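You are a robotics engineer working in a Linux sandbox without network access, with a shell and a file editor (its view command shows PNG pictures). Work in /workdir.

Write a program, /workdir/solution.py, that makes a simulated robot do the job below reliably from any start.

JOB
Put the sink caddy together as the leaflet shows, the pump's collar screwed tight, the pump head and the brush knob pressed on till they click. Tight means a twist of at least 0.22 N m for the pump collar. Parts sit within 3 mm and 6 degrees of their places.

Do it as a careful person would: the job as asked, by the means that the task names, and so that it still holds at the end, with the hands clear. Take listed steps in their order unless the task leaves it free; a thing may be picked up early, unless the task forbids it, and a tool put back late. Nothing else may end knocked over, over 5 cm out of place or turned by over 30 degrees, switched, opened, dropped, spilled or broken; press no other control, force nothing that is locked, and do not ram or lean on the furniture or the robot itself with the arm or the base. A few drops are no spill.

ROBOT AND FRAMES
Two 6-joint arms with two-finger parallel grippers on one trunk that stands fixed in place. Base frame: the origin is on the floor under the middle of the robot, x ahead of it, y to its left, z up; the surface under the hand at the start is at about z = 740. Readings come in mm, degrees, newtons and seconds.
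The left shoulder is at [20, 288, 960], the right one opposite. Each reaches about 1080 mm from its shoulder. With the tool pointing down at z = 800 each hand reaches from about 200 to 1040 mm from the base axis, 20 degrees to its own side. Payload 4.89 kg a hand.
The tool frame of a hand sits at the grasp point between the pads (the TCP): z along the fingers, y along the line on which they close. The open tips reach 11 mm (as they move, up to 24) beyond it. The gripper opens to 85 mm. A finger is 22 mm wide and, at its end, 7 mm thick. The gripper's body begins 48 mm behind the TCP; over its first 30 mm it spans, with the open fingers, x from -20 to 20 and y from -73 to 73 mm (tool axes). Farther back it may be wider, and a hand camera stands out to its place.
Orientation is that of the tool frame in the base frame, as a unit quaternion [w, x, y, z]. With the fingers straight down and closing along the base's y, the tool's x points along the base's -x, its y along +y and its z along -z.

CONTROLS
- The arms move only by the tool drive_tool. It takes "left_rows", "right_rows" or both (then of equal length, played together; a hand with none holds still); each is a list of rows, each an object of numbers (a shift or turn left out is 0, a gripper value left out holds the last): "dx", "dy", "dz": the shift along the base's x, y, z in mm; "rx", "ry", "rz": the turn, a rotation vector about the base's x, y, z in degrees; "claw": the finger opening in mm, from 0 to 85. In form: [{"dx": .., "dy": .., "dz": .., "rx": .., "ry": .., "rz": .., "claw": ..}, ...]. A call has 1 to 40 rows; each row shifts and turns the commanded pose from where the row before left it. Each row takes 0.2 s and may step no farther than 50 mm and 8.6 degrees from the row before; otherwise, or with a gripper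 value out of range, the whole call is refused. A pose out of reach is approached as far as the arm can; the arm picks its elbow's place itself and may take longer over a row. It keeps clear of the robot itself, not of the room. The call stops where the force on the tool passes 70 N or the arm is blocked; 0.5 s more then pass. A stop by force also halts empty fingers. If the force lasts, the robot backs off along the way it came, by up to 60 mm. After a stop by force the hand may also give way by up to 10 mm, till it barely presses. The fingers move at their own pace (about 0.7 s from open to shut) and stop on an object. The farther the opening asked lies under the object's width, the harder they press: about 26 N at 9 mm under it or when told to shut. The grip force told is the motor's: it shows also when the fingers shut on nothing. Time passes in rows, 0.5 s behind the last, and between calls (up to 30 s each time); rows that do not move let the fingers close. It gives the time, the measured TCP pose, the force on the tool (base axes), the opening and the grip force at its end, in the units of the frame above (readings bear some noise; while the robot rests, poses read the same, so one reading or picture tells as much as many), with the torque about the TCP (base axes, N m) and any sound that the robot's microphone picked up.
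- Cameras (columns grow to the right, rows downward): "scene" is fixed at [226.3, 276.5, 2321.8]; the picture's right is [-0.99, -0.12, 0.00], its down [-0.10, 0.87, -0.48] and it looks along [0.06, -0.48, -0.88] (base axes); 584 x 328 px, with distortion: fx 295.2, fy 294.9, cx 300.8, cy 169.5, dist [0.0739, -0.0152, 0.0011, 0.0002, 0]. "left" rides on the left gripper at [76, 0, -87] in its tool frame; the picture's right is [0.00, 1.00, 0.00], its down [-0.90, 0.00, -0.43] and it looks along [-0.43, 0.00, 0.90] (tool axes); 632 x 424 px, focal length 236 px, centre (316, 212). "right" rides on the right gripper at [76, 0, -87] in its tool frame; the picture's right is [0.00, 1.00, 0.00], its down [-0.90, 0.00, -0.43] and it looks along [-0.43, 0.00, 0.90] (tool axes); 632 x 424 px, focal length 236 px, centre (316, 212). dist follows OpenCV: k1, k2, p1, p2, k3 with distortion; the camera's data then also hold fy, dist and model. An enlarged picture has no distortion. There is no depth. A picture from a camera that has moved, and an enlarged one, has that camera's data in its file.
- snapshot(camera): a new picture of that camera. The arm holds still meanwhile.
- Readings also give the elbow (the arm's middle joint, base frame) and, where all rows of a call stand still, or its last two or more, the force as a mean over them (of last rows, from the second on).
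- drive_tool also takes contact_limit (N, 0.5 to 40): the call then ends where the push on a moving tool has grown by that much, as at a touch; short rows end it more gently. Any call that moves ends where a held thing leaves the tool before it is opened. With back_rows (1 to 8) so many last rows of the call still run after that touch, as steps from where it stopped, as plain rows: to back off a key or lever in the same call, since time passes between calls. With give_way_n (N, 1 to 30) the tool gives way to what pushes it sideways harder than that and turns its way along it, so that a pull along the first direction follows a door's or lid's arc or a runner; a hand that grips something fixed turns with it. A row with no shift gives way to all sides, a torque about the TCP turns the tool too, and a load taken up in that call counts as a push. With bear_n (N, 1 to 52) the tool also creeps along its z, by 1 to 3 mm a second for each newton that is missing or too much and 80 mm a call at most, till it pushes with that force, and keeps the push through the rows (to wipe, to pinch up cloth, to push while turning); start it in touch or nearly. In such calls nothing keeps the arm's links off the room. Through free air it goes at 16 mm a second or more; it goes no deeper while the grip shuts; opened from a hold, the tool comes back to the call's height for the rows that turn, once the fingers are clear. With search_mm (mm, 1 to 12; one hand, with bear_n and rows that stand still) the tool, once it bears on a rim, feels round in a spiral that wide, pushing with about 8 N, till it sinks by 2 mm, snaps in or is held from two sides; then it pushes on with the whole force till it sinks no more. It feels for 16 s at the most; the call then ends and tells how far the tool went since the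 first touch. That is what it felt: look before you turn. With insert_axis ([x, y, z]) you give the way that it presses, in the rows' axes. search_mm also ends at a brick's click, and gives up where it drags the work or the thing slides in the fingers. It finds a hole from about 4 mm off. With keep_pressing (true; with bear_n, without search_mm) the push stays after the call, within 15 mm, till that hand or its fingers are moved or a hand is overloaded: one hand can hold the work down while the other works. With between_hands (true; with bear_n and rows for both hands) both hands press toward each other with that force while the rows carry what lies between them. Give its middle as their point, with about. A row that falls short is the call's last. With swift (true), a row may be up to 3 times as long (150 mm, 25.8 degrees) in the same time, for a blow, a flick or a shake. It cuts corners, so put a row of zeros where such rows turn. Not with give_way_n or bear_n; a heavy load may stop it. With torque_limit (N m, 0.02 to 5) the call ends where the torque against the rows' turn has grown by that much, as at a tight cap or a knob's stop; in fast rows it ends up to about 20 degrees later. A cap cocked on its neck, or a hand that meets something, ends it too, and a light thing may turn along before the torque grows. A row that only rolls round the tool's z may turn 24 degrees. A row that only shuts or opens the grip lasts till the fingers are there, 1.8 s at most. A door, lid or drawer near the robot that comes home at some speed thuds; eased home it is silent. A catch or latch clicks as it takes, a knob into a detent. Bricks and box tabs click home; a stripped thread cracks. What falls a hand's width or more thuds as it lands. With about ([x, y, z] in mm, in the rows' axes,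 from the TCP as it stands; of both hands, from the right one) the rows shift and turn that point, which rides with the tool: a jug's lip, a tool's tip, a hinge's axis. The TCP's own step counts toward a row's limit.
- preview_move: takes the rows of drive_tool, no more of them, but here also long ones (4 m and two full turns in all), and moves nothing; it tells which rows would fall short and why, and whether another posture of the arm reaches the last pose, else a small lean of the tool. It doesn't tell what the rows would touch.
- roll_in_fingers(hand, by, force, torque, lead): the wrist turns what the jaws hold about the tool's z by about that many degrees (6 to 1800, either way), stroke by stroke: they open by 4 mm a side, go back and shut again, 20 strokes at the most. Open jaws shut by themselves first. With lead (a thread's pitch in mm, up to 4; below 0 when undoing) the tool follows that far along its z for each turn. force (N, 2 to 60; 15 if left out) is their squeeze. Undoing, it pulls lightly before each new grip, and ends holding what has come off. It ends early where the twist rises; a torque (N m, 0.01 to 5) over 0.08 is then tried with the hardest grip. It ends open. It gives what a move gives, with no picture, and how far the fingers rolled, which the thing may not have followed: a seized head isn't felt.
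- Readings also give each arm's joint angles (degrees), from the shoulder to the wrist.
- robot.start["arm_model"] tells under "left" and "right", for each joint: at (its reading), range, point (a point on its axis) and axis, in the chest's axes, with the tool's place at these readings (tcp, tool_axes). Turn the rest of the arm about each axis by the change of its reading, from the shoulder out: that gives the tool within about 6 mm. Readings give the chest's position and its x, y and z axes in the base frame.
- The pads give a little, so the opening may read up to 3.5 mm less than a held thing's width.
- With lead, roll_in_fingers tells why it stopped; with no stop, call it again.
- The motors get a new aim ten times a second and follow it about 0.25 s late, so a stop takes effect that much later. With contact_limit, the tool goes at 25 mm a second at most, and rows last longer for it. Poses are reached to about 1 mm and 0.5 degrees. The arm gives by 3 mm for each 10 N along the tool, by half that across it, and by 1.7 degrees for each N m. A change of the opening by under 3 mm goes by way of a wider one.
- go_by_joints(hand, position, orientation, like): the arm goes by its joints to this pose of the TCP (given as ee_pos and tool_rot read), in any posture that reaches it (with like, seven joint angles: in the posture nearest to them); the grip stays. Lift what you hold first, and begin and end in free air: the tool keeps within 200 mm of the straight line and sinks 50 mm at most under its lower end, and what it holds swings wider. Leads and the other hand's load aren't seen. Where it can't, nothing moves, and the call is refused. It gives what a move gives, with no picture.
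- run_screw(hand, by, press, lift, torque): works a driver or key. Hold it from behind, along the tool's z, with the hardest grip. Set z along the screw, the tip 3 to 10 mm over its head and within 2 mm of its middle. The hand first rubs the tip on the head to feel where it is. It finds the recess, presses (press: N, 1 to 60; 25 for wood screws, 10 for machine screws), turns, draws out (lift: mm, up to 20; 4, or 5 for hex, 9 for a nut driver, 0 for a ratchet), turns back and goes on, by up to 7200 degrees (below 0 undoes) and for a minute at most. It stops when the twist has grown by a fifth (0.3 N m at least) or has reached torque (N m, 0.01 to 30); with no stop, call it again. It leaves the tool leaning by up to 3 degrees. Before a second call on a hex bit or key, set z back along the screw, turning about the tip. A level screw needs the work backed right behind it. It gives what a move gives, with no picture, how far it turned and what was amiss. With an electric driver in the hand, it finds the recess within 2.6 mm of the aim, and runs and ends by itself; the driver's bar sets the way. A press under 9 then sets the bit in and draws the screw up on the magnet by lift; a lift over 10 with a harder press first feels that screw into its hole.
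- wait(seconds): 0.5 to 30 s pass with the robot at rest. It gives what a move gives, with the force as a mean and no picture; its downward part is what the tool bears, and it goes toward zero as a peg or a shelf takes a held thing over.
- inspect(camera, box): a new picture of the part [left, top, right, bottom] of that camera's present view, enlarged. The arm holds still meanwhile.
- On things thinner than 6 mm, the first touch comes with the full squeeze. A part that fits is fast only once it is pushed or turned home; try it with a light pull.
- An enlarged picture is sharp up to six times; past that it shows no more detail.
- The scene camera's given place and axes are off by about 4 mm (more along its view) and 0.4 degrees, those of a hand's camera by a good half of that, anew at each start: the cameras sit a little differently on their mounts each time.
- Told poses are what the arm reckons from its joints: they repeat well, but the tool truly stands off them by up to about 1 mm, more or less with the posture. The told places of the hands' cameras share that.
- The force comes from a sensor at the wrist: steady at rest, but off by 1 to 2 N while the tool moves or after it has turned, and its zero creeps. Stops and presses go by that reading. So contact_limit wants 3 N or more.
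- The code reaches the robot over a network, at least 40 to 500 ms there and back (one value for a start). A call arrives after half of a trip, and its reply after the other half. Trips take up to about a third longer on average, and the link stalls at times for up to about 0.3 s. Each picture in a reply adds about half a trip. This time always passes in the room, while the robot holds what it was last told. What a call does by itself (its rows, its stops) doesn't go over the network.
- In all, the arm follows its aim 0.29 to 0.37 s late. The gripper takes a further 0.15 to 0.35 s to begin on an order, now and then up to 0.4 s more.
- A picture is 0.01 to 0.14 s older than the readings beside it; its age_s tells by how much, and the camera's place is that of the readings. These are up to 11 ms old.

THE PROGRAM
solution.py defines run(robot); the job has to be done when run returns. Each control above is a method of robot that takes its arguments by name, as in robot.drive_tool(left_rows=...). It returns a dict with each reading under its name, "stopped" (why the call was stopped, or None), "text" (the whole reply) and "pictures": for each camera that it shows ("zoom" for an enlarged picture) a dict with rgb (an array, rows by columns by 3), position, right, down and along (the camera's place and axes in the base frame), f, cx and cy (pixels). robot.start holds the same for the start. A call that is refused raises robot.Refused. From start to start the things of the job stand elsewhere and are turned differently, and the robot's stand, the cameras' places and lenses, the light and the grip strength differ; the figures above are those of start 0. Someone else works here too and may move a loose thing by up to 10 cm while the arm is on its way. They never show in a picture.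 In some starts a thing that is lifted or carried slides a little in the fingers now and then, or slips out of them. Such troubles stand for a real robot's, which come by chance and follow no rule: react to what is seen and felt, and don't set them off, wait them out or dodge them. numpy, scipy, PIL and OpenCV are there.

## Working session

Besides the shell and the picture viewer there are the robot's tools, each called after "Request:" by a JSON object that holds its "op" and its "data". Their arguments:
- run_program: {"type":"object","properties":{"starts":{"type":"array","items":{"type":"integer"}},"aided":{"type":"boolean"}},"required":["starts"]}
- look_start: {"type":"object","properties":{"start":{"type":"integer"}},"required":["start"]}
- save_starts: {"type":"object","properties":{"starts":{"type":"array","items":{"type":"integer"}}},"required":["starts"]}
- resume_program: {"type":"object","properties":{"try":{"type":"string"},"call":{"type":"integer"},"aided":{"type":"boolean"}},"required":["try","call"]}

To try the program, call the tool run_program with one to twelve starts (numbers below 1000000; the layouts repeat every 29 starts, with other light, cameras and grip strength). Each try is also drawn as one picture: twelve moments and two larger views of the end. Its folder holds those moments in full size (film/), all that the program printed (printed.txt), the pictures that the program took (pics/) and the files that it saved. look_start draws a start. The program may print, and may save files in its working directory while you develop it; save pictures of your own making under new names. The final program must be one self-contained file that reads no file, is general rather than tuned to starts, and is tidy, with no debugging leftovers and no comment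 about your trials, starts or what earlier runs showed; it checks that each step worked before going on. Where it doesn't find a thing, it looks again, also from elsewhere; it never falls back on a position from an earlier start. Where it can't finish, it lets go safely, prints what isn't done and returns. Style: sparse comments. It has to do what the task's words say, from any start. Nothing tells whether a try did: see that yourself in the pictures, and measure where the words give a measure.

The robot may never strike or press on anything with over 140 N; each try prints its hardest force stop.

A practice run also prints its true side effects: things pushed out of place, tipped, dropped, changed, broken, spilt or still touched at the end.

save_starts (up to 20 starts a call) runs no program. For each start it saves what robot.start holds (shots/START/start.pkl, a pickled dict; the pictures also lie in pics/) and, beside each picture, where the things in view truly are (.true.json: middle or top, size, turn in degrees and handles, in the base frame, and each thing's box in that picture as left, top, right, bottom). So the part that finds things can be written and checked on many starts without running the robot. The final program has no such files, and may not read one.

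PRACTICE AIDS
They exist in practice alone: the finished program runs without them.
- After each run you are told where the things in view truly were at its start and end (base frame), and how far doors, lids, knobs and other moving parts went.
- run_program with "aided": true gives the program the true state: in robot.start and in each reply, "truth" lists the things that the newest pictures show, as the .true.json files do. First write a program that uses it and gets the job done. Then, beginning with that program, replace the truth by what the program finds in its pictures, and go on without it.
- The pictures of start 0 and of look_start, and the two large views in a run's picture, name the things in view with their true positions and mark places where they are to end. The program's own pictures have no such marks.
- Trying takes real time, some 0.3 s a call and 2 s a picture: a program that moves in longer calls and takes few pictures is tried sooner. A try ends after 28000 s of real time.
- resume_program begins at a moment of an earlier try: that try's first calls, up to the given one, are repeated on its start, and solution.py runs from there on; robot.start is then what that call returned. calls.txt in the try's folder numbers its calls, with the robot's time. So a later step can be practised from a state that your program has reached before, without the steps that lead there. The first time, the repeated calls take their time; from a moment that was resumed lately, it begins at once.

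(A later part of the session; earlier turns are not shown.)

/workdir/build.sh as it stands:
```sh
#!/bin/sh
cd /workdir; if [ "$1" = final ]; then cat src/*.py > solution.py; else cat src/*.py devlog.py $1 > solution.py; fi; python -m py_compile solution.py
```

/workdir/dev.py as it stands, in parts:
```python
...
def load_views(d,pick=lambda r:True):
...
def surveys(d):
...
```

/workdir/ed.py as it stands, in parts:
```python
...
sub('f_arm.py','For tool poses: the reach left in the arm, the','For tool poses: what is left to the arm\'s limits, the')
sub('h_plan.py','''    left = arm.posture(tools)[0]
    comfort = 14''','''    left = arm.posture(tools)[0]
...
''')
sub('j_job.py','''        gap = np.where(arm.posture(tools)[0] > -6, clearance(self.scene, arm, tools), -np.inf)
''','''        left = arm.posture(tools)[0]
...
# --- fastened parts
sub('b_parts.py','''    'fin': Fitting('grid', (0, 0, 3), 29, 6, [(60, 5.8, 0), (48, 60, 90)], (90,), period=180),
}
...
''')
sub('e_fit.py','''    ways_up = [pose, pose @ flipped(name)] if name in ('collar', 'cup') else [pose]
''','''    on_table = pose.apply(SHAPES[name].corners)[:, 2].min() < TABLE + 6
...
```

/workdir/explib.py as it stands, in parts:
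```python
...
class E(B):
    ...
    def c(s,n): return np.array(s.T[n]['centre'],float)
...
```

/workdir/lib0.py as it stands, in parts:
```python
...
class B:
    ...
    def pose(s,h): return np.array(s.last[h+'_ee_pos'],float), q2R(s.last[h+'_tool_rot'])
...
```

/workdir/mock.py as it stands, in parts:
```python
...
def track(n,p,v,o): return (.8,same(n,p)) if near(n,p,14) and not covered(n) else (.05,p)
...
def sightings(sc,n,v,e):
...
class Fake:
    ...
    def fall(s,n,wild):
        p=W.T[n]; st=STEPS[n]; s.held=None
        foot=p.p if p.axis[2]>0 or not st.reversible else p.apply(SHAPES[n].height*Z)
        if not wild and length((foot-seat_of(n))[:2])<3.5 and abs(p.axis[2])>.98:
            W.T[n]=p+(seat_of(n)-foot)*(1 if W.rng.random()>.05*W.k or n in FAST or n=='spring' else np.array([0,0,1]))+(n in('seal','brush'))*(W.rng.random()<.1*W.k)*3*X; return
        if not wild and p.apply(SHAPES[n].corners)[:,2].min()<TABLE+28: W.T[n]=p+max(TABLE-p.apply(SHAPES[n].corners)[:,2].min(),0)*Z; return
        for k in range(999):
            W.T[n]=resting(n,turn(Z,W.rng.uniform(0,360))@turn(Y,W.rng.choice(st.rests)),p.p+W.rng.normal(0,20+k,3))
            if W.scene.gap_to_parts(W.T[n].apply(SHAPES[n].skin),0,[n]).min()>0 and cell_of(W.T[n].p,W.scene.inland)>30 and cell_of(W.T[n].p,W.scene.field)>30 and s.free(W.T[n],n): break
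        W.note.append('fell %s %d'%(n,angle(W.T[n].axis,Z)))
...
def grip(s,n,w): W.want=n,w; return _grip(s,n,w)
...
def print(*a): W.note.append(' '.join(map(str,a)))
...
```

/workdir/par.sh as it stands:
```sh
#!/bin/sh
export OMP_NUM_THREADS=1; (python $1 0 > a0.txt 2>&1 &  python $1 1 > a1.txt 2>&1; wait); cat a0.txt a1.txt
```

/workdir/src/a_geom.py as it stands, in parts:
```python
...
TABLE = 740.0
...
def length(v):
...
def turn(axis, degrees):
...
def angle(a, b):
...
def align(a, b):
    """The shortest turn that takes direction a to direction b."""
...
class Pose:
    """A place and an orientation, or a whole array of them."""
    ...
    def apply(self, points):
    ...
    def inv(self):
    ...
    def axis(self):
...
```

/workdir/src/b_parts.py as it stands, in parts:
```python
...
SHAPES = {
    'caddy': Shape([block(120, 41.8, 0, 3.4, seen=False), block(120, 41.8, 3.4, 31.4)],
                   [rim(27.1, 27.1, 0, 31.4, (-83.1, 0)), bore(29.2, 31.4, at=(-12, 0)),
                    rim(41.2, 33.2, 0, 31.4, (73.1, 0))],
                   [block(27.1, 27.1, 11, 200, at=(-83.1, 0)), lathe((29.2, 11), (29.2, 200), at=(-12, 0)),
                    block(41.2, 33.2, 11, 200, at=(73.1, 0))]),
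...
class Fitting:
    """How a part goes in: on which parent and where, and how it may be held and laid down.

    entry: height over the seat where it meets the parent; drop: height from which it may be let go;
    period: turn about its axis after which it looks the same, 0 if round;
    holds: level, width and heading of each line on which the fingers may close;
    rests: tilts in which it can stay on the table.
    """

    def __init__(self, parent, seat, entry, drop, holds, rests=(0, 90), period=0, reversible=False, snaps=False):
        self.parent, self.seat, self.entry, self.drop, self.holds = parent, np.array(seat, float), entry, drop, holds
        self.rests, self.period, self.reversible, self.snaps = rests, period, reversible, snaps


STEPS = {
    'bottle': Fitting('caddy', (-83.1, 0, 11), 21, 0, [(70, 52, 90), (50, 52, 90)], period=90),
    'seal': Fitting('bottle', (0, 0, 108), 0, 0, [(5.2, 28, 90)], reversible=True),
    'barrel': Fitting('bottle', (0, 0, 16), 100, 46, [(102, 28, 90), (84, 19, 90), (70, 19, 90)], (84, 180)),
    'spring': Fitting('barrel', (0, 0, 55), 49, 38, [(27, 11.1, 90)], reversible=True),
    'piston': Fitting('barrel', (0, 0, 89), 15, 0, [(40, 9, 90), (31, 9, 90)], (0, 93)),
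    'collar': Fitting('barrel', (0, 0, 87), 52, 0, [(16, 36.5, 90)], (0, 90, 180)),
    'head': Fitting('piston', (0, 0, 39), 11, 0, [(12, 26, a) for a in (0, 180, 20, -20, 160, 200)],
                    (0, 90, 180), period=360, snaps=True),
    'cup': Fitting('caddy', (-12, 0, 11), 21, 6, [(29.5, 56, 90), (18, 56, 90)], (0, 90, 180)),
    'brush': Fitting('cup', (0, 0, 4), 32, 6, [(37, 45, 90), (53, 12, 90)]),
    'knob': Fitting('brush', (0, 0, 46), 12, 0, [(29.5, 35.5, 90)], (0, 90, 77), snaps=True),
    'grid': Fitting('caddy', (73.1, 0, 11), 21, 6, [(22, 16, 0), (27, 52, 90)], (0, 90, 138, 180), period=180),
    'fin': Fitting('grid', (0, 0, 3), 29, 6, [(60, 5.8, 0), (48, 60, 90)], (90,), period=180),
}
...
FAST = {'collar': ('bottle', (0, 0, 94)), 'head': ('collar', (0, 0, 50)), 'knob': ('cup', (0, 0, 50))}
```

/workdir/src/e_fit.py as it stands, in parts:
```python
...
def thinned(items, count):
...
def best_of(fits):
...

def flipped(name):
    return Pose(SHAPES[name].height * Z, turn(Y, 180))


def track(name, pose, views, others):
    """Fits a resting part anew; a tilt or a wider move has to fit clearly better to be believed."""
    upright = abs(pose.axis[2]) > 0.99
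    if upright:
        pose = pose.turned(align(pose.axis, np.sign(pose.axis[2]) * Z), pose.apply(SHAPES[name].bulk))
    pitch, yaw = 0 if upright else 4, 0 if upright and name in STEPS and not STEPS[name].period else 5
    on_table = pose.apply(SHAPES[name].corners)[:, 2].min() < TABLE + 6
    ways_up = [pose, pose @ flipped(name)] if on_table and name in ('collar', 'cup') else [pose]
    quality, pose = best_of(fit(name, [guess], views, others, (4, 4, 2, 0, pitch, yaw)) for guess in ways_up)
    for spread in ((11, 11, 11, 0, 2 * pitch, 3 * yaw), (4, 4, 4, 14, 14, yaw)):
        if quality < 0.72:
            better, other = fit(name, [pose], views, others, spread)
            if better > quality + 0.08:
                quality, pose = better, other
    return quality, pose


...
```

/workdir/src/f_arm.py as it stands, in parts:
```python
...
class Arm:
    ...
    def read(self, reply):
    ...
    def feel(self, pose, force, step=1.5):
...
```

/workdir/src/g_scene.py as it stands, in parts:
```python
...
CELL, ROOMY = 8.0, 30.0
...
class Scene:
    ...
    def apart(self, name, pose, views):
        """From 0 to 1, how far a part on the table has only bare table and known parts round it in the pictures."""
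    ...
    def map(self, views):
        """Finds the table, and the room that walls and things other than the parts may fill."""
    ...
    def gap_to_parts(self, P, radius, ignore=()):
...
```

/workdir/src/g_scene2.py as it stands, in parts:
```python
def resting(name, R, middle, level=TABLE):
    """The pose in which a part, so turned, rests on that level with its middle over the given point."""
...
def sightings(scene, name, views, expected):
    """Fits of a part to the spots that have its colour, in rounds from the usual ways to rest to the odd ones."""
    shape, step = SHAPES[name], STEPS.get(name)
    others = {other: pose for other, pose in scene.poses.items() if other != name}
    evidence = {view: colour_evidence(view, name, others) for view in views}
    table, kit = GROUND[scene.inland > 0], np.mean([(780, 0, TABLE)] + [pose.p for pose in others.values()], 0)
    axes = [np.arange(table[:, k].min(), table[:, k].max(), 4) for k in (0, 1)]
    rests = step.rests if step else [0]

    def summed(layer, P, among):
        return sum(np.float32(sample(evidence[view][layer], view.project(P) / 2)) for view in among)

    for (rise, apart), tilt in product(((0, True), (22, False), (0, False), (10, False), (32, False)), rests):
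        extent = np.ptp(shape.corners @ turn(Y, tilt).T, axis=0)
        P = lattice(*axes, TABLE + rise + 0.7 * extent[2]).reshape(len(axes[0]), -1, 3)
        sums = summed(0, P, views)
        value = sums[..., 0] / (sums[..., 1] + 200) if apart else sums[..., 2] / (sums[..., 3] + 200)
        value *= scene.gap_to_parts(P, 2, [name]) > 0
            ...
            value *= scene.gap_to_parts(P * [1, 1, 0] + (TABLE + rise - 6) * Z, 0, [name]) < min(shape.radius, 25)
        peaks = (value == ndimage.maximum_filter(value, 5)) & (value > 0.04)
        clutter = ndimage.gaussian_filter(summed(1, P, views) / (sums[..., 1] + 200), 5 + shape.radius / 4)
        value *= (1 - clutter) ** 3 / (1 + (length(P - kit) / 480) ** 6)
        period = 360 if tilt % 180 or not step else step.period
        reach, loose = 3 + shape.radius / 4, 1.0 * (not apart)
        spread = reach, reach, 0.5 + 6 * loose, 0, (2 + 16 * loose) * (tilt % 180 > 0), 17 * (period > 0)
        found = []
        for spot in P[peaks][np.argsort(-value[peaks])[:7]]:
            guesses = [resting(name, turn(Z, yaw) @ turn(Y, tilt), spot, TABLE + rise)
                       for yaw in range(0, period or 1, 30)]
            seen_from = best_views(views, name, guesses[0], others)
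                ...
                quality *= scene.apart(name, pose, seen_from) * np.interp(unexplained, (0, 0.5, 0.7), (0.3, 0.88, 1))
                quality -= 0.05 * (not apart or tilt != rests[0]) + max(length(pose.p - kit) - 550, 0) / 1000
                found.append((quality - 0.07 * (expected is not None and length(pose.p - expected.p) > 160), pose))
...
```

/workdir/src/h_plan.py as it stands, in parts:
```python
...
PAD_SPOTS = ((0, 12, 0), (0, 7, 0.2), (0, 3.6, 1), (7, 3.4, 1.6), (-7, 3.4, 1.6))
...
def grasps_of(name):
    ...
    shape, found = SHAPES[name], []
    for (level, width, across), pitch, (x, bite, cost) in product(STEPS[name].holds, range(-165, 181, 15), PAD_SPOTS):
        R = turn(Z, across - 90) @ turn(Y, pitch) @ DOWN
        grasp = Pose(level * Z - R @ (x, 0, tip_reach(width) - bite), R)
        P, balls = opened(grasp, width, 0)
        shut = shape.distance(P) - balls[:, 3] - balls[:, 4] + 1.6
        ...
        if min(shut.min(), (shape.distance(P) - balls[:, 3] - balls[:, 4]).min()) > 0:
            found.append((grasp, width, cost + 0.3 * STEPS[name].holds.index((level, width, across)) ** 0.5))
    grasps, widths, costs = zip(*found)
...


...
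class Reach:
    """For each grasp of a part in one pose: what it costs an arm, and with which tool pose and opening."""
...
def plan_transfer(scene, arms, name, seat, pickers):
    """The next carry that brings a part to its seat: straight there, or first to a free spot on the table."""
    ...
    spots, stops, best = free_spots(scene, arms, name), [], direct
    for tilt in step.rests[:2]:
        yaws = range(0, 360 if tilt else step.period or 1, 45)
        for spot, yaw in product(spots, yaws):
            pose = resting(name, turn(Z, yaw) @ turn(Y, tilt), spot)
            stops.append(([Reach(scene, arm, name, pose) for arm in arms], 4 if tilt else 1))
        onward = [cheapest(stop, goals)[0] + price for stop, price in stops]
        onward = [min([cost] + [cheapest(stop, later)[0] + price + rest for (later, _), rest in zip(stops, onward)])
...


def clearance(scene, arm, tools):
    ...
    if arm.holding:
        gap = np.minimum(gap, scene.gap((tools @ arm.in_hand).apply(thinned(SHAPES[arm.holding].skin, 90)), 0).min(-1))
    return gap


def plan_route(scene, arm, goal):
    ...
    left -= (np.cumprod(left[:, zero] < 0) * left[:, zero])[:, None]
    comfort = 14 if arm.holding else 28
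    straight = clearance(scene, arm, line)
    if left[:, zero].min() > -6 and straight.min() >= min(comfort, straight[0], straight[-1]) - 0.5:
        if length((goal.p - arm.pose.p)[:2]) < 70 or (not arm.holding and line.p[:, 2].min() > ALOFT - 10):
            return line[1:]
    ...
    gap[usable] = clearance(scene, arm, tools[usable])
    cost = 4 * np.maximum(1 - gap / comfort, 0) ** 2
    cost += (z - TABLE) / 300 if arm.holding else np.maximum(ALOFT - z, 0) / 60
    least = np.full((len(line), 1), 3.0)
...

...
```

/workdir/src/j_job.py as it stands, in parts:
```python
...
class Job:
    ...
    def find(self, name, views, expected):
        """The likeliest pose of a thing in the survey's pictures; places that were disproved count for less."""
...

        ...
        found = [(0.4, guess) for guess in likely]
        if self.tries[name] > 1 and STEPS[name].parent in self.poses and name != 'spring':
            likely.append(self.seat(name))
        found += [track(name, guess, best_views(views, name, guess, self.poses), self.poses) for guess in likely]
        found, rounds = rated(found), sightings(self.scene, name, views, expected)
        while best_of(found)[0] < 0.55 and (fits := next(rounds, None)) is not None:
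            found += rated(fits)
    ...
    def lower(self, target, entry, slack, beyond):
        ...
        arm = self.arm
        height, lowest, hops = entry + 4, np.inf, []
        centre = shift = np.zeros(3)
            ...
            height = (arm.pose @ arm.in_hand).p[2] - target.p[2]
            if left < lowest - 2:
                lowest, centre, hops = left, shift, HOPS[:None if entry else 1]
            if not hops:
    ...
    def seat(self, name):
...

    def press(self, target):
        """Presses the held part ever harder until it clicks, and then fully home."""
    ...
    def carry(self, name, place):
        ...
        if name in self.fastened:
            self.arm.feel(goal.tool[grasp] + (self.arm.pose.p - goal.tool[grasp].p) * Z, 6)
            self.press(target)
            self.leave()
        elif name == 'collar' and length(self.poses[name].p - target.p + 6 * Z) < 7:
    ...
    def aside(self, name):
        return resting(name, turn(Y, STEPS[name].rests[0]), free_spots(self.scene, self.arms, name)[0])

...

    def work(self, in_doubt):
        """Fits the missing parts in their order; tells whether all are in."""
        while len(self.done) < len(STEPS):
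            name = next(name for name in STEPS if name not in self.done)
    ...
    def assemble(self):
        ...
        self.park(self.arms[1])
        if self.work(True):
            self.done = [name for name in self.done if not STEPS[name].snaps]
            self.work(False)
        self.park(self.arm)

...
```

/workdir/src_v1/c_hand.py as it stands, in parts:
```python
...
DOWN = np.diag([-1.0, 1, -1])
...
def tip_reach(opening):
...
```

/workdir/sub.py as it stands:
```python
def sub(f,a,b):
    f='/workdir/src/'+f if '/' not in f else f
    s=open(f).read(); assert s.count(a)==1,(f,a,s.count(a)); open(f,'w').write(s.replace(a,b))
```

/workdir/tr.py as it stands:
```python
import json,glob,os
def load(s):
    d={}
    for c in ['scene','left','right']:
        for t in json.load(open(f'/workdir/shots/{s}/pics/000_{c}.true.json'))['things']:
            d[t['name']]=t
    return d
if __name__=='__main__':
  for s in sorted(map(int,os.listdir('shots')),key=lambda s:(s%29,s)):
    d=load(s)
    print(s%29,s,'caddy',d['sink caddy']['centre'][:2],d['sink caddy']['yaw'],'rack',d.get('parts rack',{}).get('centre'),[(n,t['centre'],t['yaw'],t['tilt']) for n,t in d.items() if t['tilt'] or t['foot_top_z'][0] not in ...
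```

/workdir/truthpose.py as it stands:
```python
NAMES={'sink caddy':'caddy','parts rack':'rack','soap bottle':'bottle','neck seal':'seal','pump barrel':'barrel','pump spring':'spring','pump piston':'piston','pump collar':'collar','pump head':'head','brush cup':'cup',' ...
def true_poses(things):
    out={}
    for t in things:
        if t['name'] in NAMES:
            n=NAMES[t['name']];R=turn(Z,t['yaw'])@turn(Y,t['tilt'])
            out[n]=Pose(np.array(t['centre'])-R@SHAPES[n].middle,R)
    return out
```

View /workdir/o.png

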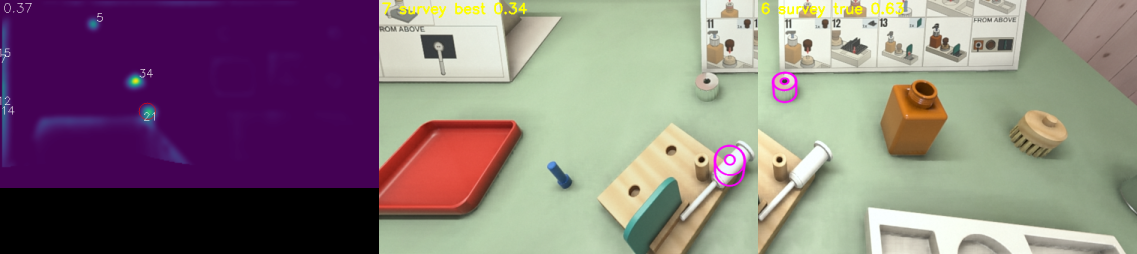

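```bash
cd /workdir && cat > t37.py <<'E'
exec(open('dev.py').read())
s,n,*k=sys.argv[1].split(':'); d=glob.glob('runs/'+s.replace('_','_start'))[0]; R,S=surveys(d); ids=S[int(k[0]) if k else 0]
V=[v for v in load_views(d,lambda r:r['id'] in ids) if v.f<600]; T=R[ids[-1]]['truth']
sc=Scene(); sc.poses={m:Pose(*p) for m,p in R[ids[-1]+1]['poses'].items() if m!=n}; sc.map(V)
_fit=fit
def fit(name,g,views,o,sp,fr=None):
    q,p=_fit(name,g,views,o,sp,fr); c=np.array(T[n]['centre'])
    print('spot',g[0].apply(SHAPES[n].middle)-c,'fit %.2f'%q,p.apply(SHAPES[n].middle)-c,'apart %.2f'%sc.apart(n,p,views),[v.id for v in views]); return q,p
g=sightings(sc,n,V,None)
print([round(q,2) for q,p in next(g)])
E
OMP_NUM_THREADS=1 python t37.py 034_184:collar; OMP_NUM_THREADS=1 python t37.py 034_184:collar:1
```

```text
spot [ -39.  -542.     0.5] fit 0.29 [ -23.86 -563.71    0.62] apart 0.44 [20, 18]
spot [   5.  -542.     0.5] fit 0.26 [  10.99 -549.25    0.49] apart 0.56 [20, 18]
spot [33.  -6.   0.5] fit 0.41 [ 34.87 -15.86   0.18] apart 0.53 [6, 8, 19, 21]
spot [-223.  -542.     0.5] fit 0.32 [-202.98 -565.01    0.83] apart 0.48 [22, 16, 24, 2]
spot [-195.  -542.     0.5] fit 0.13 [-179.98 -552.59    0.95] apart 0.54 [20, 18, 24, 16]
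spot [-291.  -542.     0.5] fit 0.15 [-275.8  -554.21    0.43] apart 0.53 [22, 16, 24, 14]
spot [ 157.  -542.     0.5] fit 0.21 [ 156.21 -563.16    0.84] apart 0.42 [20, 6]
[np.float64(0.13), np.float64(0.15), np.float64(0.22), np.float64(0.15), np.float64(0.07), np.float64(0.08), np.float64(0.08)]
spot [-135.  -542.     0.5] fit 0.31 [-139.3  -562.47    1.1 ] apart 0.47 [81, 79, 83]
spot [ -59.  -542.     0.5] fit 0.23 [ -68.01 -558.83    0.31] apart 0.51 [81, 91]
spot [-223.  -542.     0.5] fit 0.31 [-226.51 -565.16    1.12] apart 0.43 [81, 89, 83]
spot [-323.  -542.     0.5] fit 0.23 [-317.97 -559.59    1.18] apart 0.46 [83, 77, 85]
spot [ -15.  -542.     0.5] fit 0.25 [   4.67 -558.61    0.92] apart 0.44 [81, 91]
spot [29.  -6.   0.5] fit 0.42 [ 30.6  -17.35  -0.09] apart 0.60 [92, 93, 82]
spot [ 117.  -542.     0.5] fit 0.26 [ 123.76 -559.2     1.2 ] apart 0.57 [81, 91]
[np.float64(0.15), np.float64(0.12), np.float64(0.14), np.float64(0.11), np.float64(0.11), np.float64(0.25), np.float64(0.15)]
```

```bash
cd /workdir && cat >> t37.py <<'E'
L=g.gi_frame.f_locals; c=np.array(T[n]['centre']); i,j=[int(round((c[k]-L['axes'][k][0])/4)) for k in (0,1)]
s=L['sums']; raw=s[...,0]/(s[...,1]+200)
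ims=[]
for m in (raw,L['value'],L['clutter']):
    m=m[i-20:i+21,j-20:j+21]; im=cv2.resize(cv2.applyColorMap(np.uint8(np.clip(m/m.max()*255,0,255)),cv2.COLORMAP_VIRIDIS),None,fx=7,fy=7,interpolation=0); cv2.circle(im,(143,143),4,(0,0,255)); cv2.putText(im,'%.2f'%m.max(),(5,20),0,.7,(255,255,255)); ims.append(im)
cv2.imwrite('o.png',np.hstack(ims))
E
OMP_NUM_THREADS=1 python t37.py 034_184:collar >/dev/null; cat t24.py
```

```text
# whole take_stock on the first survey of each run
exec(open('dev.py').read())
REF=pickle.load(open('ref.pkl','rb'))
if os.environ.get('X'): exec(open(os.environ['X']).read())
D=DATA+sorted(glob.glob('runs/02[78]*'))
if len(sys.argv)>2: D=[d for d in sorted(glob.glob('runs/0*')) if any(d.endswith(a) or d.startswith('runs/'+a) for a in sys.argv[2:])]
for d in D[int(sys.argv[1])::2] if sys.argv[1]!='a' else D:
    R,S=surveys(d); ids=S[0][:28] if d not in DATA else sum(S,[])
    V=[v for v in load_views(d,lambda r:r['id'] in ids) if v.f<600]; T=R[ids[-1]]['truth']; del R
    P={k:Pose(*v) for k,v in REF[d].items()} if d in REF else {k:tp(t,k) for k,t in T.items()}
    j=Job.__new__(Job); j.scene=Scene(); j.poses=j.scene.poses; j.done=[]; j.mirages=[]; j.tries=Counter(); j.survey=lambda:V; j.fastened=set()
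    Q={}; _b=best_of
    def find(n,v,e):
        global best_of
        def b(f): r=_b(f); Q[n]=r[0]; return r
        best_of=b
        try: return Job.find(j,n,v,e)
        finally: best_of=_b
    j.find=find; t=time.time(); j.take_stock(); out='%s %2.0fs'%(d[-3:],time.time()-t)
    for n in FINDING_ORDER:
        if n not in P: continue
        e=length(j.poses[n].apply(SHAPES[n].middle)-P[n].apply(SHAPES[n].middle)) if n in j.poses else -1
        if not 0<=e<3 or Q[n]<.56: out+=' %s q%.2f e%.0f'%(n,Q[n],e)
    print(out,flush=True)
```

View /workdir/o.png

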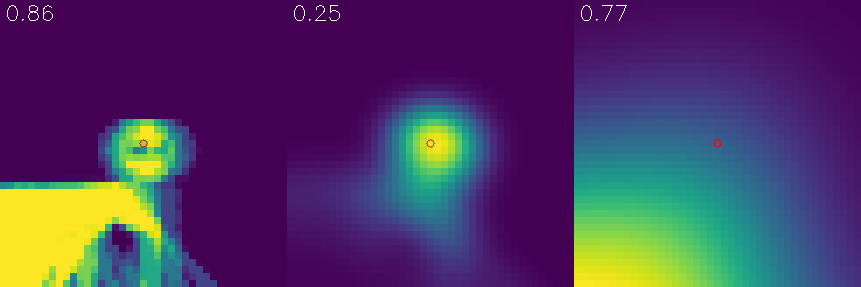

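```bash
cd /workdir && python - <<'E'
from sub import sub
sub('g_scene2.py','''        peaks = (value == ndimage.maximum_filter(value, 5)) & (value > 0.04)
        clutter = ndimage.gaussian_filter(summed(1, P, views) / (sums[..., 1] + 200), 5 + shape.radius / 4)
        value *= (1 - clutter) ** 3 / (1 + (length(P - kit) / 480) ** 6)
''','''        clutter = ndimage.gaussian_filter(summed(1, P, views) / (sums[..., 1] + 200), 5 + shape.radius / 4)
        value *= (value > 0.04) * (1 - clutter) ** 3 / (1 + (length(P - kit) / 480) ** 6)
        peaks = (value == ndimage.maximum_filter(value, 5)) & (value > 0)
''')
sub('e_fit.py','''                quality, pose = better, other
    return quality, pose
''','''                quality, pose = better, other
    return quality, pose + max(TABLE - lowest(name, pose), 0) * Z
''')
sub('e_fit.py','''    on_table = pose.apply(SHAPES[name].corners)[:, 2].min() < TABLE + 6
''','''    on_table = lowest(name, pose) < TABLE + 6
''')
sub('e_fit.py','''def flipped(name):''','''def lowest(name, pose):
    return pose.apply(SHAPES[name].corners)[:, 2].min()


def flipped(name):''')
sub('j_job.py','''        height, lowest, hops = entry + 4, np.inf, []''','''        height, deepest, hops = entry + 4, np.inf, []''')
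sub('j_job.py','''            if left < lowest - 2:
                lowest, centre''','''            if left < deepest - 2:
                deepest, centre''')
sub('h_plan.py','''        gap = np.minimum(gap, scene.gap((tools @ arm.in_hand).apply(thinned(SHAPES[arm.holding].skin, 90)), 0).min(-1))
''','''        shape = SHAPES[arm.holding]
        P = np.r_[thinned(shape.skin, 80), thinned(shape.corners, 32)]
        gap = np.minimum(gap, scene.gap((tools @ arm.in_hand).apply(P), 0).min(-1))
''')
sub('h_plan.py','''    comfort = 14 if arm.holding else 28
    straight = clearance(scene, arm, line)
    if left[:, zero].min() > -6 and straight.min() >= min(comfort, straight[0], straight[-1]) - 0.5:
''','''    straight = clearance(scene, arm, line)
    if left[:, zero].min() > -6 and straight.min() >= min(ROOMY - 2, straight[0], straight[-1]) - 0.5:
''')
sub('h_plan.py','''    cost = 4 * np.maximum(1 - gap / comfort, 0) ** 2
''','''    cost = 20 * (1 - gap / ROOMY) ** 3
''')
sub('j_job.py','''            self.arm.feel(goal.tool[grasp] + (self.arm.pose.p - goal.tool[grasp].p) * Z, 6)
            self.press(target)
''','''            self.straighten(target)
            self.press(target)
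''')
sub('j_job.py','''    def press(self, target):''','''    def straighten(self, target):
        """Sets a held part that is already fast right, as far as its play allows."""
        arm = self.arm
        held = arm.pose @ arm.in_hand
        R = target.R if STEPS[arm.holding].period else align(held.axis, Z) @ held.R
        arm.feel(Pose((*target.p[:2], held.p[2]), R) @ arm.in_hand.inv(), 6)

    def press(self, target):''')
sub('j_job.py','''        if self.work(True):
            self.done = [name for name in self.done if not STEPS[name].snaps]
            self.work(False)
''','''        while self.work() and self.origin is not None:
            # The head and the knob have play, so they are looked at again after the last grip.
            self.done, self.origin = [name for name in self.done if not STEPS[name].snaps], None
''')
sub('j_job.py','''    def work(self, in_doubt):
        """Fits the missing parts in their order; tells whether all are in."""
''','''    def work(self):
        """Fits the missing parts in their order; tells whether all are in."""
        in_doubt = not self.poses
''')
E
python t35.py 034_start190 114 knob | awk 'NR%3==1'; sed -i "s#^D=DATA.*#D=DATA+sorted(glob.glob('runs/02[78]*')+glob.glob('runs/03[2-9]*'))#" t24.py; time timeout 570 ./par.sh t24.py
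```

```text
[ 730.  -256.6   50.3]
   [ 742.42 -261.8    88.7 ] 177 30.0 87.1 [-43.   6. -96.]
   [ 767.25 -272.2   129.5 ] -179 27.9 81.0 [-7.3  11.5  20.87]
   [ 792.08 -282.6   146.3 ] -175 30.0 62.9 [-7.3  11.5  20.87]
   [ 816.91 -293.    163.1 ] -171 26.9 56.1 [-7.3  11.5  20.87]
   [ 854.15 -308.6   170.3 ] -165 27.7 58.6 [-7.3  11.5  20.87]
   [ 878.98 -319.    163.1 ] -161 30.0 63.1 [-4.5  18.   14.37]
   [ 891.4 -324.2   81.5] -159 16.0 31.1 [ -9.    47.1  -49.05]
t93 35s fin q0.51 e44 barrel q0.49 e163
100 13s
108 19s seal q0.50 e1 piston q0.71 e8
t89 16s
t99 55s collar q0.50 e1
117 12s
121 11s
130 11s
154 17s
157 22s
160 12s
162 19s
168 19s
175 12s
177 21s
185 47s bottle q0.53 e1 brush q0.53 e2
190 13s
202 12s
176 19s
179 12s
182 19s
184 20s
190 12s seal q0.61 e3
178 17s
184 19s
190 11s barrel q0.56 e1
215 22s
218 12s seal q0.76 e3
t96 13s barrel q0.56 e2
103 12s
109 46s cup q0.63 e3 collar q0.52 e2
t98 15s
116 12s
118 23s
122 33s barrel q0.50 e154
151 53s rack q0.49 e2 bottle q0.49 e2
156 14s
158 14s
161 13s
166 89s seal q0.53 e2 piston q0.68 e8 barrel q0.53 e1 collar q0.51 e1
174 12s
176 19s
178 17s
187 13s
196 12s collar q0.55 e2
175 13s
178 18s
181 19s
183 15s
187 13s
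176 18s
183 14s
187 13s
209 11s
217 12s
real	9m24.308s
user	18m2.876s
sys	0m2.484s
```

```bash
cd /workdir && python - <<'E'
from sub import sub
sub('b_parts.py','''    holds: level, width and heading of each line on which the fingers may close;
    rests: tilts in which it can stay on the table.
''','''    holds: level (or point off the axis), width and heading of each line on which the fingers may close;
    rests: tilts, some with a spin about its axis, in which it can stay on the table.
''')
sub('b_parts.py','''        self.parent, self.seat, self.entry, self.drop, self.holds = parent, np.array(seat, float), entry, drop, holds
        self.rests, self.period, self.reversible, self.snaps = rests, period, reversible, snaps
''','''        self.parent, self.seat, self.entry, self.drop = parent, np.array(seat, float), entry, drop
        self.holds = [(np.array(at) if np.ndim(at) else at * Z, width, across) for at, width, across in holds]
        self.rests = [turn(Y, rest[0]) @ turn(Z, rest[1]) if np.ndim(rest) else turn(Y, rest) for rest in rests]
        self.period, self.reversible, self.snaps = period, reversible, snaps
''')
sub('b_parts.py','''    'head': Fitting('piston', (0, 0, 39), 11, 0, [(12, 26, a) for a in (0, 180, 20, -20, 160, 200)],
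                    (0, 90, 180), period=360, snaps=True),''','''    'head': Fitting('piston', (0, 0, 39), 11, 0,
                    [(12, 26, a) for a in (0, 180, 20, -20, 160, 200)] + [((0, -13.5, 16), 53, a) for a in (90, -90)],
                    (0, (90, 12), (-90, -12), 180), period=360, snaps=True),''')
sub('b_parts.py','''[(37, 45, 90), (53, 12, 90)]),''','''[(37, 45, 90), (53, 12, 90)], (0, 90, 141)),''')
sub('b_parts.py','''(0, 90, 77), snaps''','''(0, 90, 77, 180), snaps''')
sub('b_parts.py','''    'grid': Fitting('caddy', (73.1, 0, 11), 21, 6, [(22, 16, 0), (27, 52, 90)], (0, 90, 138, 180), period=180),
    'fin': Fitting('grid', (0, 0, 3), 29, 6, [(60, 5.8, 0), (48, 60, 90)], (90,), period=180),''','''    'grid': Fitting('caddy', (73.1, 0, 11), 21, 6, [(22, 16, 0), (27, 52, 90), (1.5, 63.6, 90)],
                    (0, 138, (101, 90), 180), period=180),
    'fin': Fitting('grid', (0, 0, 3), 29, 6, [(60, 5.8, 0), (48, 60, 90), ((2, 0, 48), 60, 90)], (90,), period=180),''')
sub('h_plan.py','''    for (level, width, across), pitch, (x, bite, cost) in product(STEPS[name].holds, range(-165, 181, 15), PAD_SPOTS):
        R = turn(Z, across - 90) @ turn(Y, pitch) @ DOWN
        grasp = Pose(level * Z - R @ (x, 0, tip_reach(width) - bite), R)
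''','''    choices = product(enumerate(STEPS[name].holds), range(-165, 181, 15), PAD_SPOTS)
    for (rank, (point, width, across)), pitch, (x, bite, cost) in choices:
        R = turn(Z, across - 90) @ turn(Y, pitch) @ DOWN
        grasp = Pose(point - R @ (x, 0, tip_reach(width) - bite), R)
''')
sub('h_plan.py','''cost + 0.3 * STEPS[name].holds.index((level, width, across)) ** 0.5))''','''cost + 0.3 * rank ** 0.5 + 4 * point[:2].any()))''')
sub('h_plan.py','''    for tilt in step.rests[:2]:
        yaws = range(0, 360 if tilt else step.period or 1, 45)
        for spot, yaw in product(spots, yaws):
            pose = resting(name, turn(Z, yaw) @ turn(Y, tilt), spot)
            stops.append(([Reach(scene, arm, name, pose) for arm in arms], 4 if tilt else 1))
''','''    for R in step.rests[:2]:
        yaws = range(0, 360 if lying(R) else step.period or 1, 45)
        for spot, yaw in product(spots, yaws):
            pose = resting(name, turn(Z, yaw) @ R, spot)
            stops.append(([Reach(scene, arm, name, pose) for arm in arms], 4 if lying(R) else 1))
''')
sub('e_fit.py','''def flipped(name):''','''def lying(R):
    return abs(R[2, 2]) < 0.99


def flipped(name):''')
sub('e_fit.py','''    upright = abs(pose.axis[2]) > 0.99
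''','''    upright = not lying(pose.R)
''')
sub('g_scene2.py','''    rests = step.rests if step else [0]''','''    rests = step.rests if step else [np.eye(3)]''')
sub('g_scene2.py','''    for (rise, apart), tilt in product(''','''    for (rise, apart), R in product(''')
sub('g_scene2.py','''shape.corners @ turn(Y, tilt).T''','''shape.corners @ R.T''')
sub('g_scene2.py','''360 if tilt % 180 or not step''','''360 if lying(R) or not step''')
sub('g_scene2.py','''(2 + 16 * loose) * (tilt % 180 > 0)''','''(2 + 16 * loose) * lying(R)''')
sub('g_scene2.py','''            guesses = [resting(name, turn(Z, yaw) @ turn(Y, tilt), spot, TABLE + rise)
                       for yaw in range(0, period or 1, 30)]''','''            guesses = [resting(name, turn(Z, yaw) @ R, spot, TABLE + rise) for yaw in range(0, period or 1, 30)]''')
sub('g_scene2.py','''tilt != rests[0]''','''R is not rests[0]''')
sub('j_job.py','''turn(Y, STEPS[name].rests[0])''','''STEPS[name].rests[0]''')
E
sed -i 's/@turn(Y,W.rng.choice(st.rests))/@st.rests[W.rng.integers(len(st.rests))]/' mock.py
cat > t38.py <<'E'
# can each part in each rest be brought to its seat?
exec(open('dev.py').read())
d='runs/034_start183'; R,S=surveys(d)
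class Rb:
    start={s+k:v for s in('left','right') for k,v in dict(_tool_rot=[0,0,1,0],_ee_pos=[0,0,0],_grip_width=85,_ft_force=[0]*3,_moment=[0]*3).items()}
j=Job(Rb); j.poses.update({n:Pose(*p) for n,p in R[S[0][-1]+1]['poses'].items()}); j.scene.map([v for v in load_views(d,lambda r:r['id'] in S[0][:28]) if v.f<600])
rng=np.random.default_rng(int(sys.argv[1]))
for n,st in STEPS.items():
    out=''
    for Rr in st.rests:
        while True:
            j.poses[n]=resting(n,turn(Z,rng.uniform(0,360))@Rr,np.array([rng.uniform(650,900),rng.uniform(-300,200),0]))
            if j.scene.gap_to_parts(j.poses[n].apply(SHAPES[n].skin),0,[n]).min()>25: break
        out+=' | %d:'%round(angle(Rr[:,2],Z)); seat=j.seat(n); t=time.time()
        for k in range(4):
            c,*pl=plan_transfer(j.scene,j.arms,n,seat,j.arms)
            if not np.isfinite(c): out+=' NO'; break
            out+=' %.0f(w%.0f t%.0f>%.0f)'%(c,pl[0].width[pl[2]],angle(pl[0].tool[pl[2]].axis,-Z),angle(pl[1].tool[pl[2]].axis,-Z)); j.poses[n]=pl[1].part[pl[2]]
            if pl[1].pose is seat: break
    if n in FAST: j.fastened.add(n)
    j.poses[n]=j.seat(n); print(n,out,flush=True)
E
./par.sh t38.py
```

```text
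bottle  | 0: 0(w52 t0>0) | 90: 4(w52 t30>60)
seal  | 0: 3(w28 t15>15) | 90: 6(w28 t45>45)
barrel  | 84: 8(w28 t6>6) 4(w28 t39>45) | 180: 13(w19 t45>51) 4(w28 t39>45)
spring  | 0: 2(w11 t0>0) | 90: 9(w11 t45>45)
piston  | 0: 0(w9 t0>0) | 93: 7(w9 t33>60)
collar  | 0: 0(w36 t0>0) | 90: 4(w36 t30>60) | 180: 12(w36 t30>60) 4(w36 t45>45)
head  | 0: 1(w26 t0>0) | 90: NO | 90: NO | 180: NO
cup  | 0: 1(w56 t15>15) | 90: 4(w56 t45>45) | 180: 12(w56 t45>45) 4(w56 t45>45)
brush  | 0: 1(w12 t0>0) | 90: 7(w45 t33>60) | 141: 11(w45 t21>30) 5(w12 t45>45)
knob  | 0: 0(w36 t0>0) | 90: 6(w36 t33>60) | 77: 3(w36 t32>45) | 180: 11(w36 t45>45) 4(w36 t45>45)
grid  | 0: 1(w16 t15>15) | 138: NO | 101: 6(w16 t41>60) | 180: NO
fin  | 90: 11(w60 t45>45)
bottle  | 0: 0(w52 t0>0) | 90: 4(w52 t45>45)
seal  | 0: 3(w28 t0>0) | 90: 6(w28 t45>45)
barrel  | 84: 4(w28 t39>45) | 180: 13(w19 t45>51) 4(w28 t39>45)
spring  | 0: 2(w11 t0>0) | 90: 8(w11 t60>30)
piston  | 0: 0(w9 t0>0) | 93: 16(w9 t3>3) 7(w9 t48>45)
collar  | 0: 0(w36 t0>0) | 90: 4(w36 t30>60) | 180: 12(w36 t30>60) 4(w36 t45>45)
head  | 0: 1(w26 t0>0) | 90: NO | 90: NO | 180: NO
cup  | 0: 1(w56 t15>15) | 90: 4(w56 t45>45) | 180: 12(w56 t45>45) 4(w56 t45>45)
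brush  | 0: 1(w12 t0>0) | 90: 5(w45 t45>45) | 141: 10(w45 t21>30) 5(w45 t45>45)
knob  | 0: 0(w36 t0>0) | 90: 4(w36 t45>45) | 77: 3(w36 t32>45) | 180: 11(w36 t45>45) 4(w36 t45>45)
grid  | 0: 0(w16 t0>0) | 138: NO | 101: NO | 180: NO
fin  | 90: 11(w60 t45>45)
```

```bash
cd /workdir && python - <<'E'
from sub import sub
sub('b_parts.py','''                    [(12, 26, a) for a in (0, 180, 20, -20, 160, 200)] + [((0, -13.5, 16), 53, a) for a in (90, -90)],
''','''                    [(12, 26, a) for a in (0, 180, 20, -20, 160, 200)]
                    + [((x, -13.5, 16), 53, a) for x in (-3, 3) for a in (-90, 90)],
''')
sub('b_parts.py','(0, 138, (101, 90), 180)','(0, 25, 138, (101, 90), 180)')
sub('b_parts.py','in which it can stay on the table','in which it may lie or be laid on the table')
sub('h_plan.py','step.rests[:2]','step.rests[:3]')
E
sed -i 's/^for n,st in STEPS.items():/ONLY=os.environ.get("ONLY","")\nfor n,st in STEPS.items():/; s/for Rr in st.rests:/for Rr in st.rests*2*(n in ONLY):/' t38.py; time ONLY="head grid" ./par.sh t38.py | grep "|"
```

```text
head  | 0: 1(w26 t0>0) | 90: 25(w53 t12>12) 11(w53 t46>45) | 90: 13(w53 t46>45) 1(w26 t0>0) | 180: NO | 0: 1(w26 t0>0) | 90: 11(w53 t46>45) | 90: 12(w53 t32>60) | 180: NO
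grid  | 0: 1(w16 t15>15) | 25: 1(w52 t10>15) | 138: 17(w64 t3>3) 12(w64 t48>65) 1(w52 t10>15) | 101: 5(w16 t56>45) | 180: 17(w64 t15>27) 12(w64 t48>65) 1(w52 t10>15) | 0: 1(w16 t15>15) | 25: 2(w52 t10>15) | 138: 14(w64 t48>65) 1(w52 t10>15) | 101: NO | 180: 17(w64 t15>27) 12(w64 t48>65) 1(w52 t10>15)
head  | 0: 2(w26 t0>0) | 90: 11(w53 t46>45) | 90: 24(w53 t12>12) 11(w53 t46>45) | 180: NO | 0: 1(w26 t0>0) | 90: 11(w53 t46>45) | 90: 13(w53 t46>45) 1(w26 t0>0) | 180: NO
grid  | 0: 0(w16 t0>0) | 25: 1(w52 t10>15) | 138: 12(w64 t48>65) 1(w52 t10>15) | 101: NO | 180: 17(w64 t15>27) 12(w64 t48>65) 1(w52 t10>15) | 0: 0(w16 t0>0) | 25: 3(w52 t25>0) | 138: 12(w64 t48>65) 1(w52 t10>15) | 101: NO | 180: 17(w64 t15>27) 12(w64 t48>65) 1(w52 t10>15)
real	4m4.042s
user	7m54.710s
sys	0m0.423s
```

```bash
cd /workdir && ./build.sh; ls view pics | head -40; OMP_NUM_THREADS=1 python t37.py 034_183:head:1 | tail -3; python - <<'E'
exec(open('dev.py').read())
d='runs/034_start183'; R,S=surveys(d)
for k in (1,2,3):
    ids=S[k]; V=[v for v in load_views(d,lambda r:r['id'] in ids) if v.f<600]
    j=Job.__new__(Job); j.scene=Scene(); j.poses=j.scene.poses; j.done=[]; j.mirages=[]; j.tries=Counter(); j.fastened=set()
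    j.poses.update({m:Pose(*p) for m,p in R[ids[-1]+1]['poses'].items() if m!='head'}); j.scene.map(V)
    g=sightings(j.scene,'head',V,None); print([round(float(best_of(next(g))[0]),2) for _ in range(4)])
    p=j.find('head',V,None); print(p.apply(SHAPES['head'].middle),p.axis)
    for c in ((111,112),(138,139)):
        q,p2=track('head',p,load_views(d,lambda r:r['id'] in c),j.poses); print('  ',round(q,2),p2.apply(SHAPES['head'].middle),p2.axis)
E
```

```text
pics:

view:
a.png
b.png
c.png
l0.png
l1.png
l2.png
spot [6.   3.22 1.  ] fit 0.65 [-7.74  8.94  0.4 ] apart 1.00 [92, 101, 103]
[np.float64(0.65)]
[0.65, 0.59, 0.77, 0.59]
[838.26 -42.06 750.4 ] [0. 0. 1.]
   0.27 [838.37 -41.45 751.  ] [0. 0. 1.]
   0.32 [838.62 -41.13 751.  ] [0. 0. 1.]
[0.63, 0.62, 0.79, 0.59]
[838.78 -46.04 750.47] [0. 0. 1.]
   0.36 [838.46 -45.75 753.06] [ 0.1  -0.14  0.99]
   0.32 [840.38 -45.86 751.  ] [0. 0. 1.]
[0.58, 0.58, 0.74, 0.55]
[837.39 -41.83 750.6 ] [0. 0. 1.]
   0.26 [838.31 -41.58 751.  ] [0. 0. 1.]
   0.32 [838.57 -41.21 751.  ] [0. 0. 1.]
```

```bash
cd /workdir && python - <<'E'
from sub import sub
sub('j_job.py','''        if self.tries[name] > 1 and STEPS[name].parent in self.poses and name != 'spring':
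''','''        astray = self.tries[name] > 1
        if astray and STEPS[name].parent in self.poses and name != 'spring':
''')
sub('j_job.py','''best_of(found)[0] < 0.55 and''','''best_of(found)[0] < (0.68 if astray else 0.55) and''')
E
./build.sh
```

```text
(no output)
```

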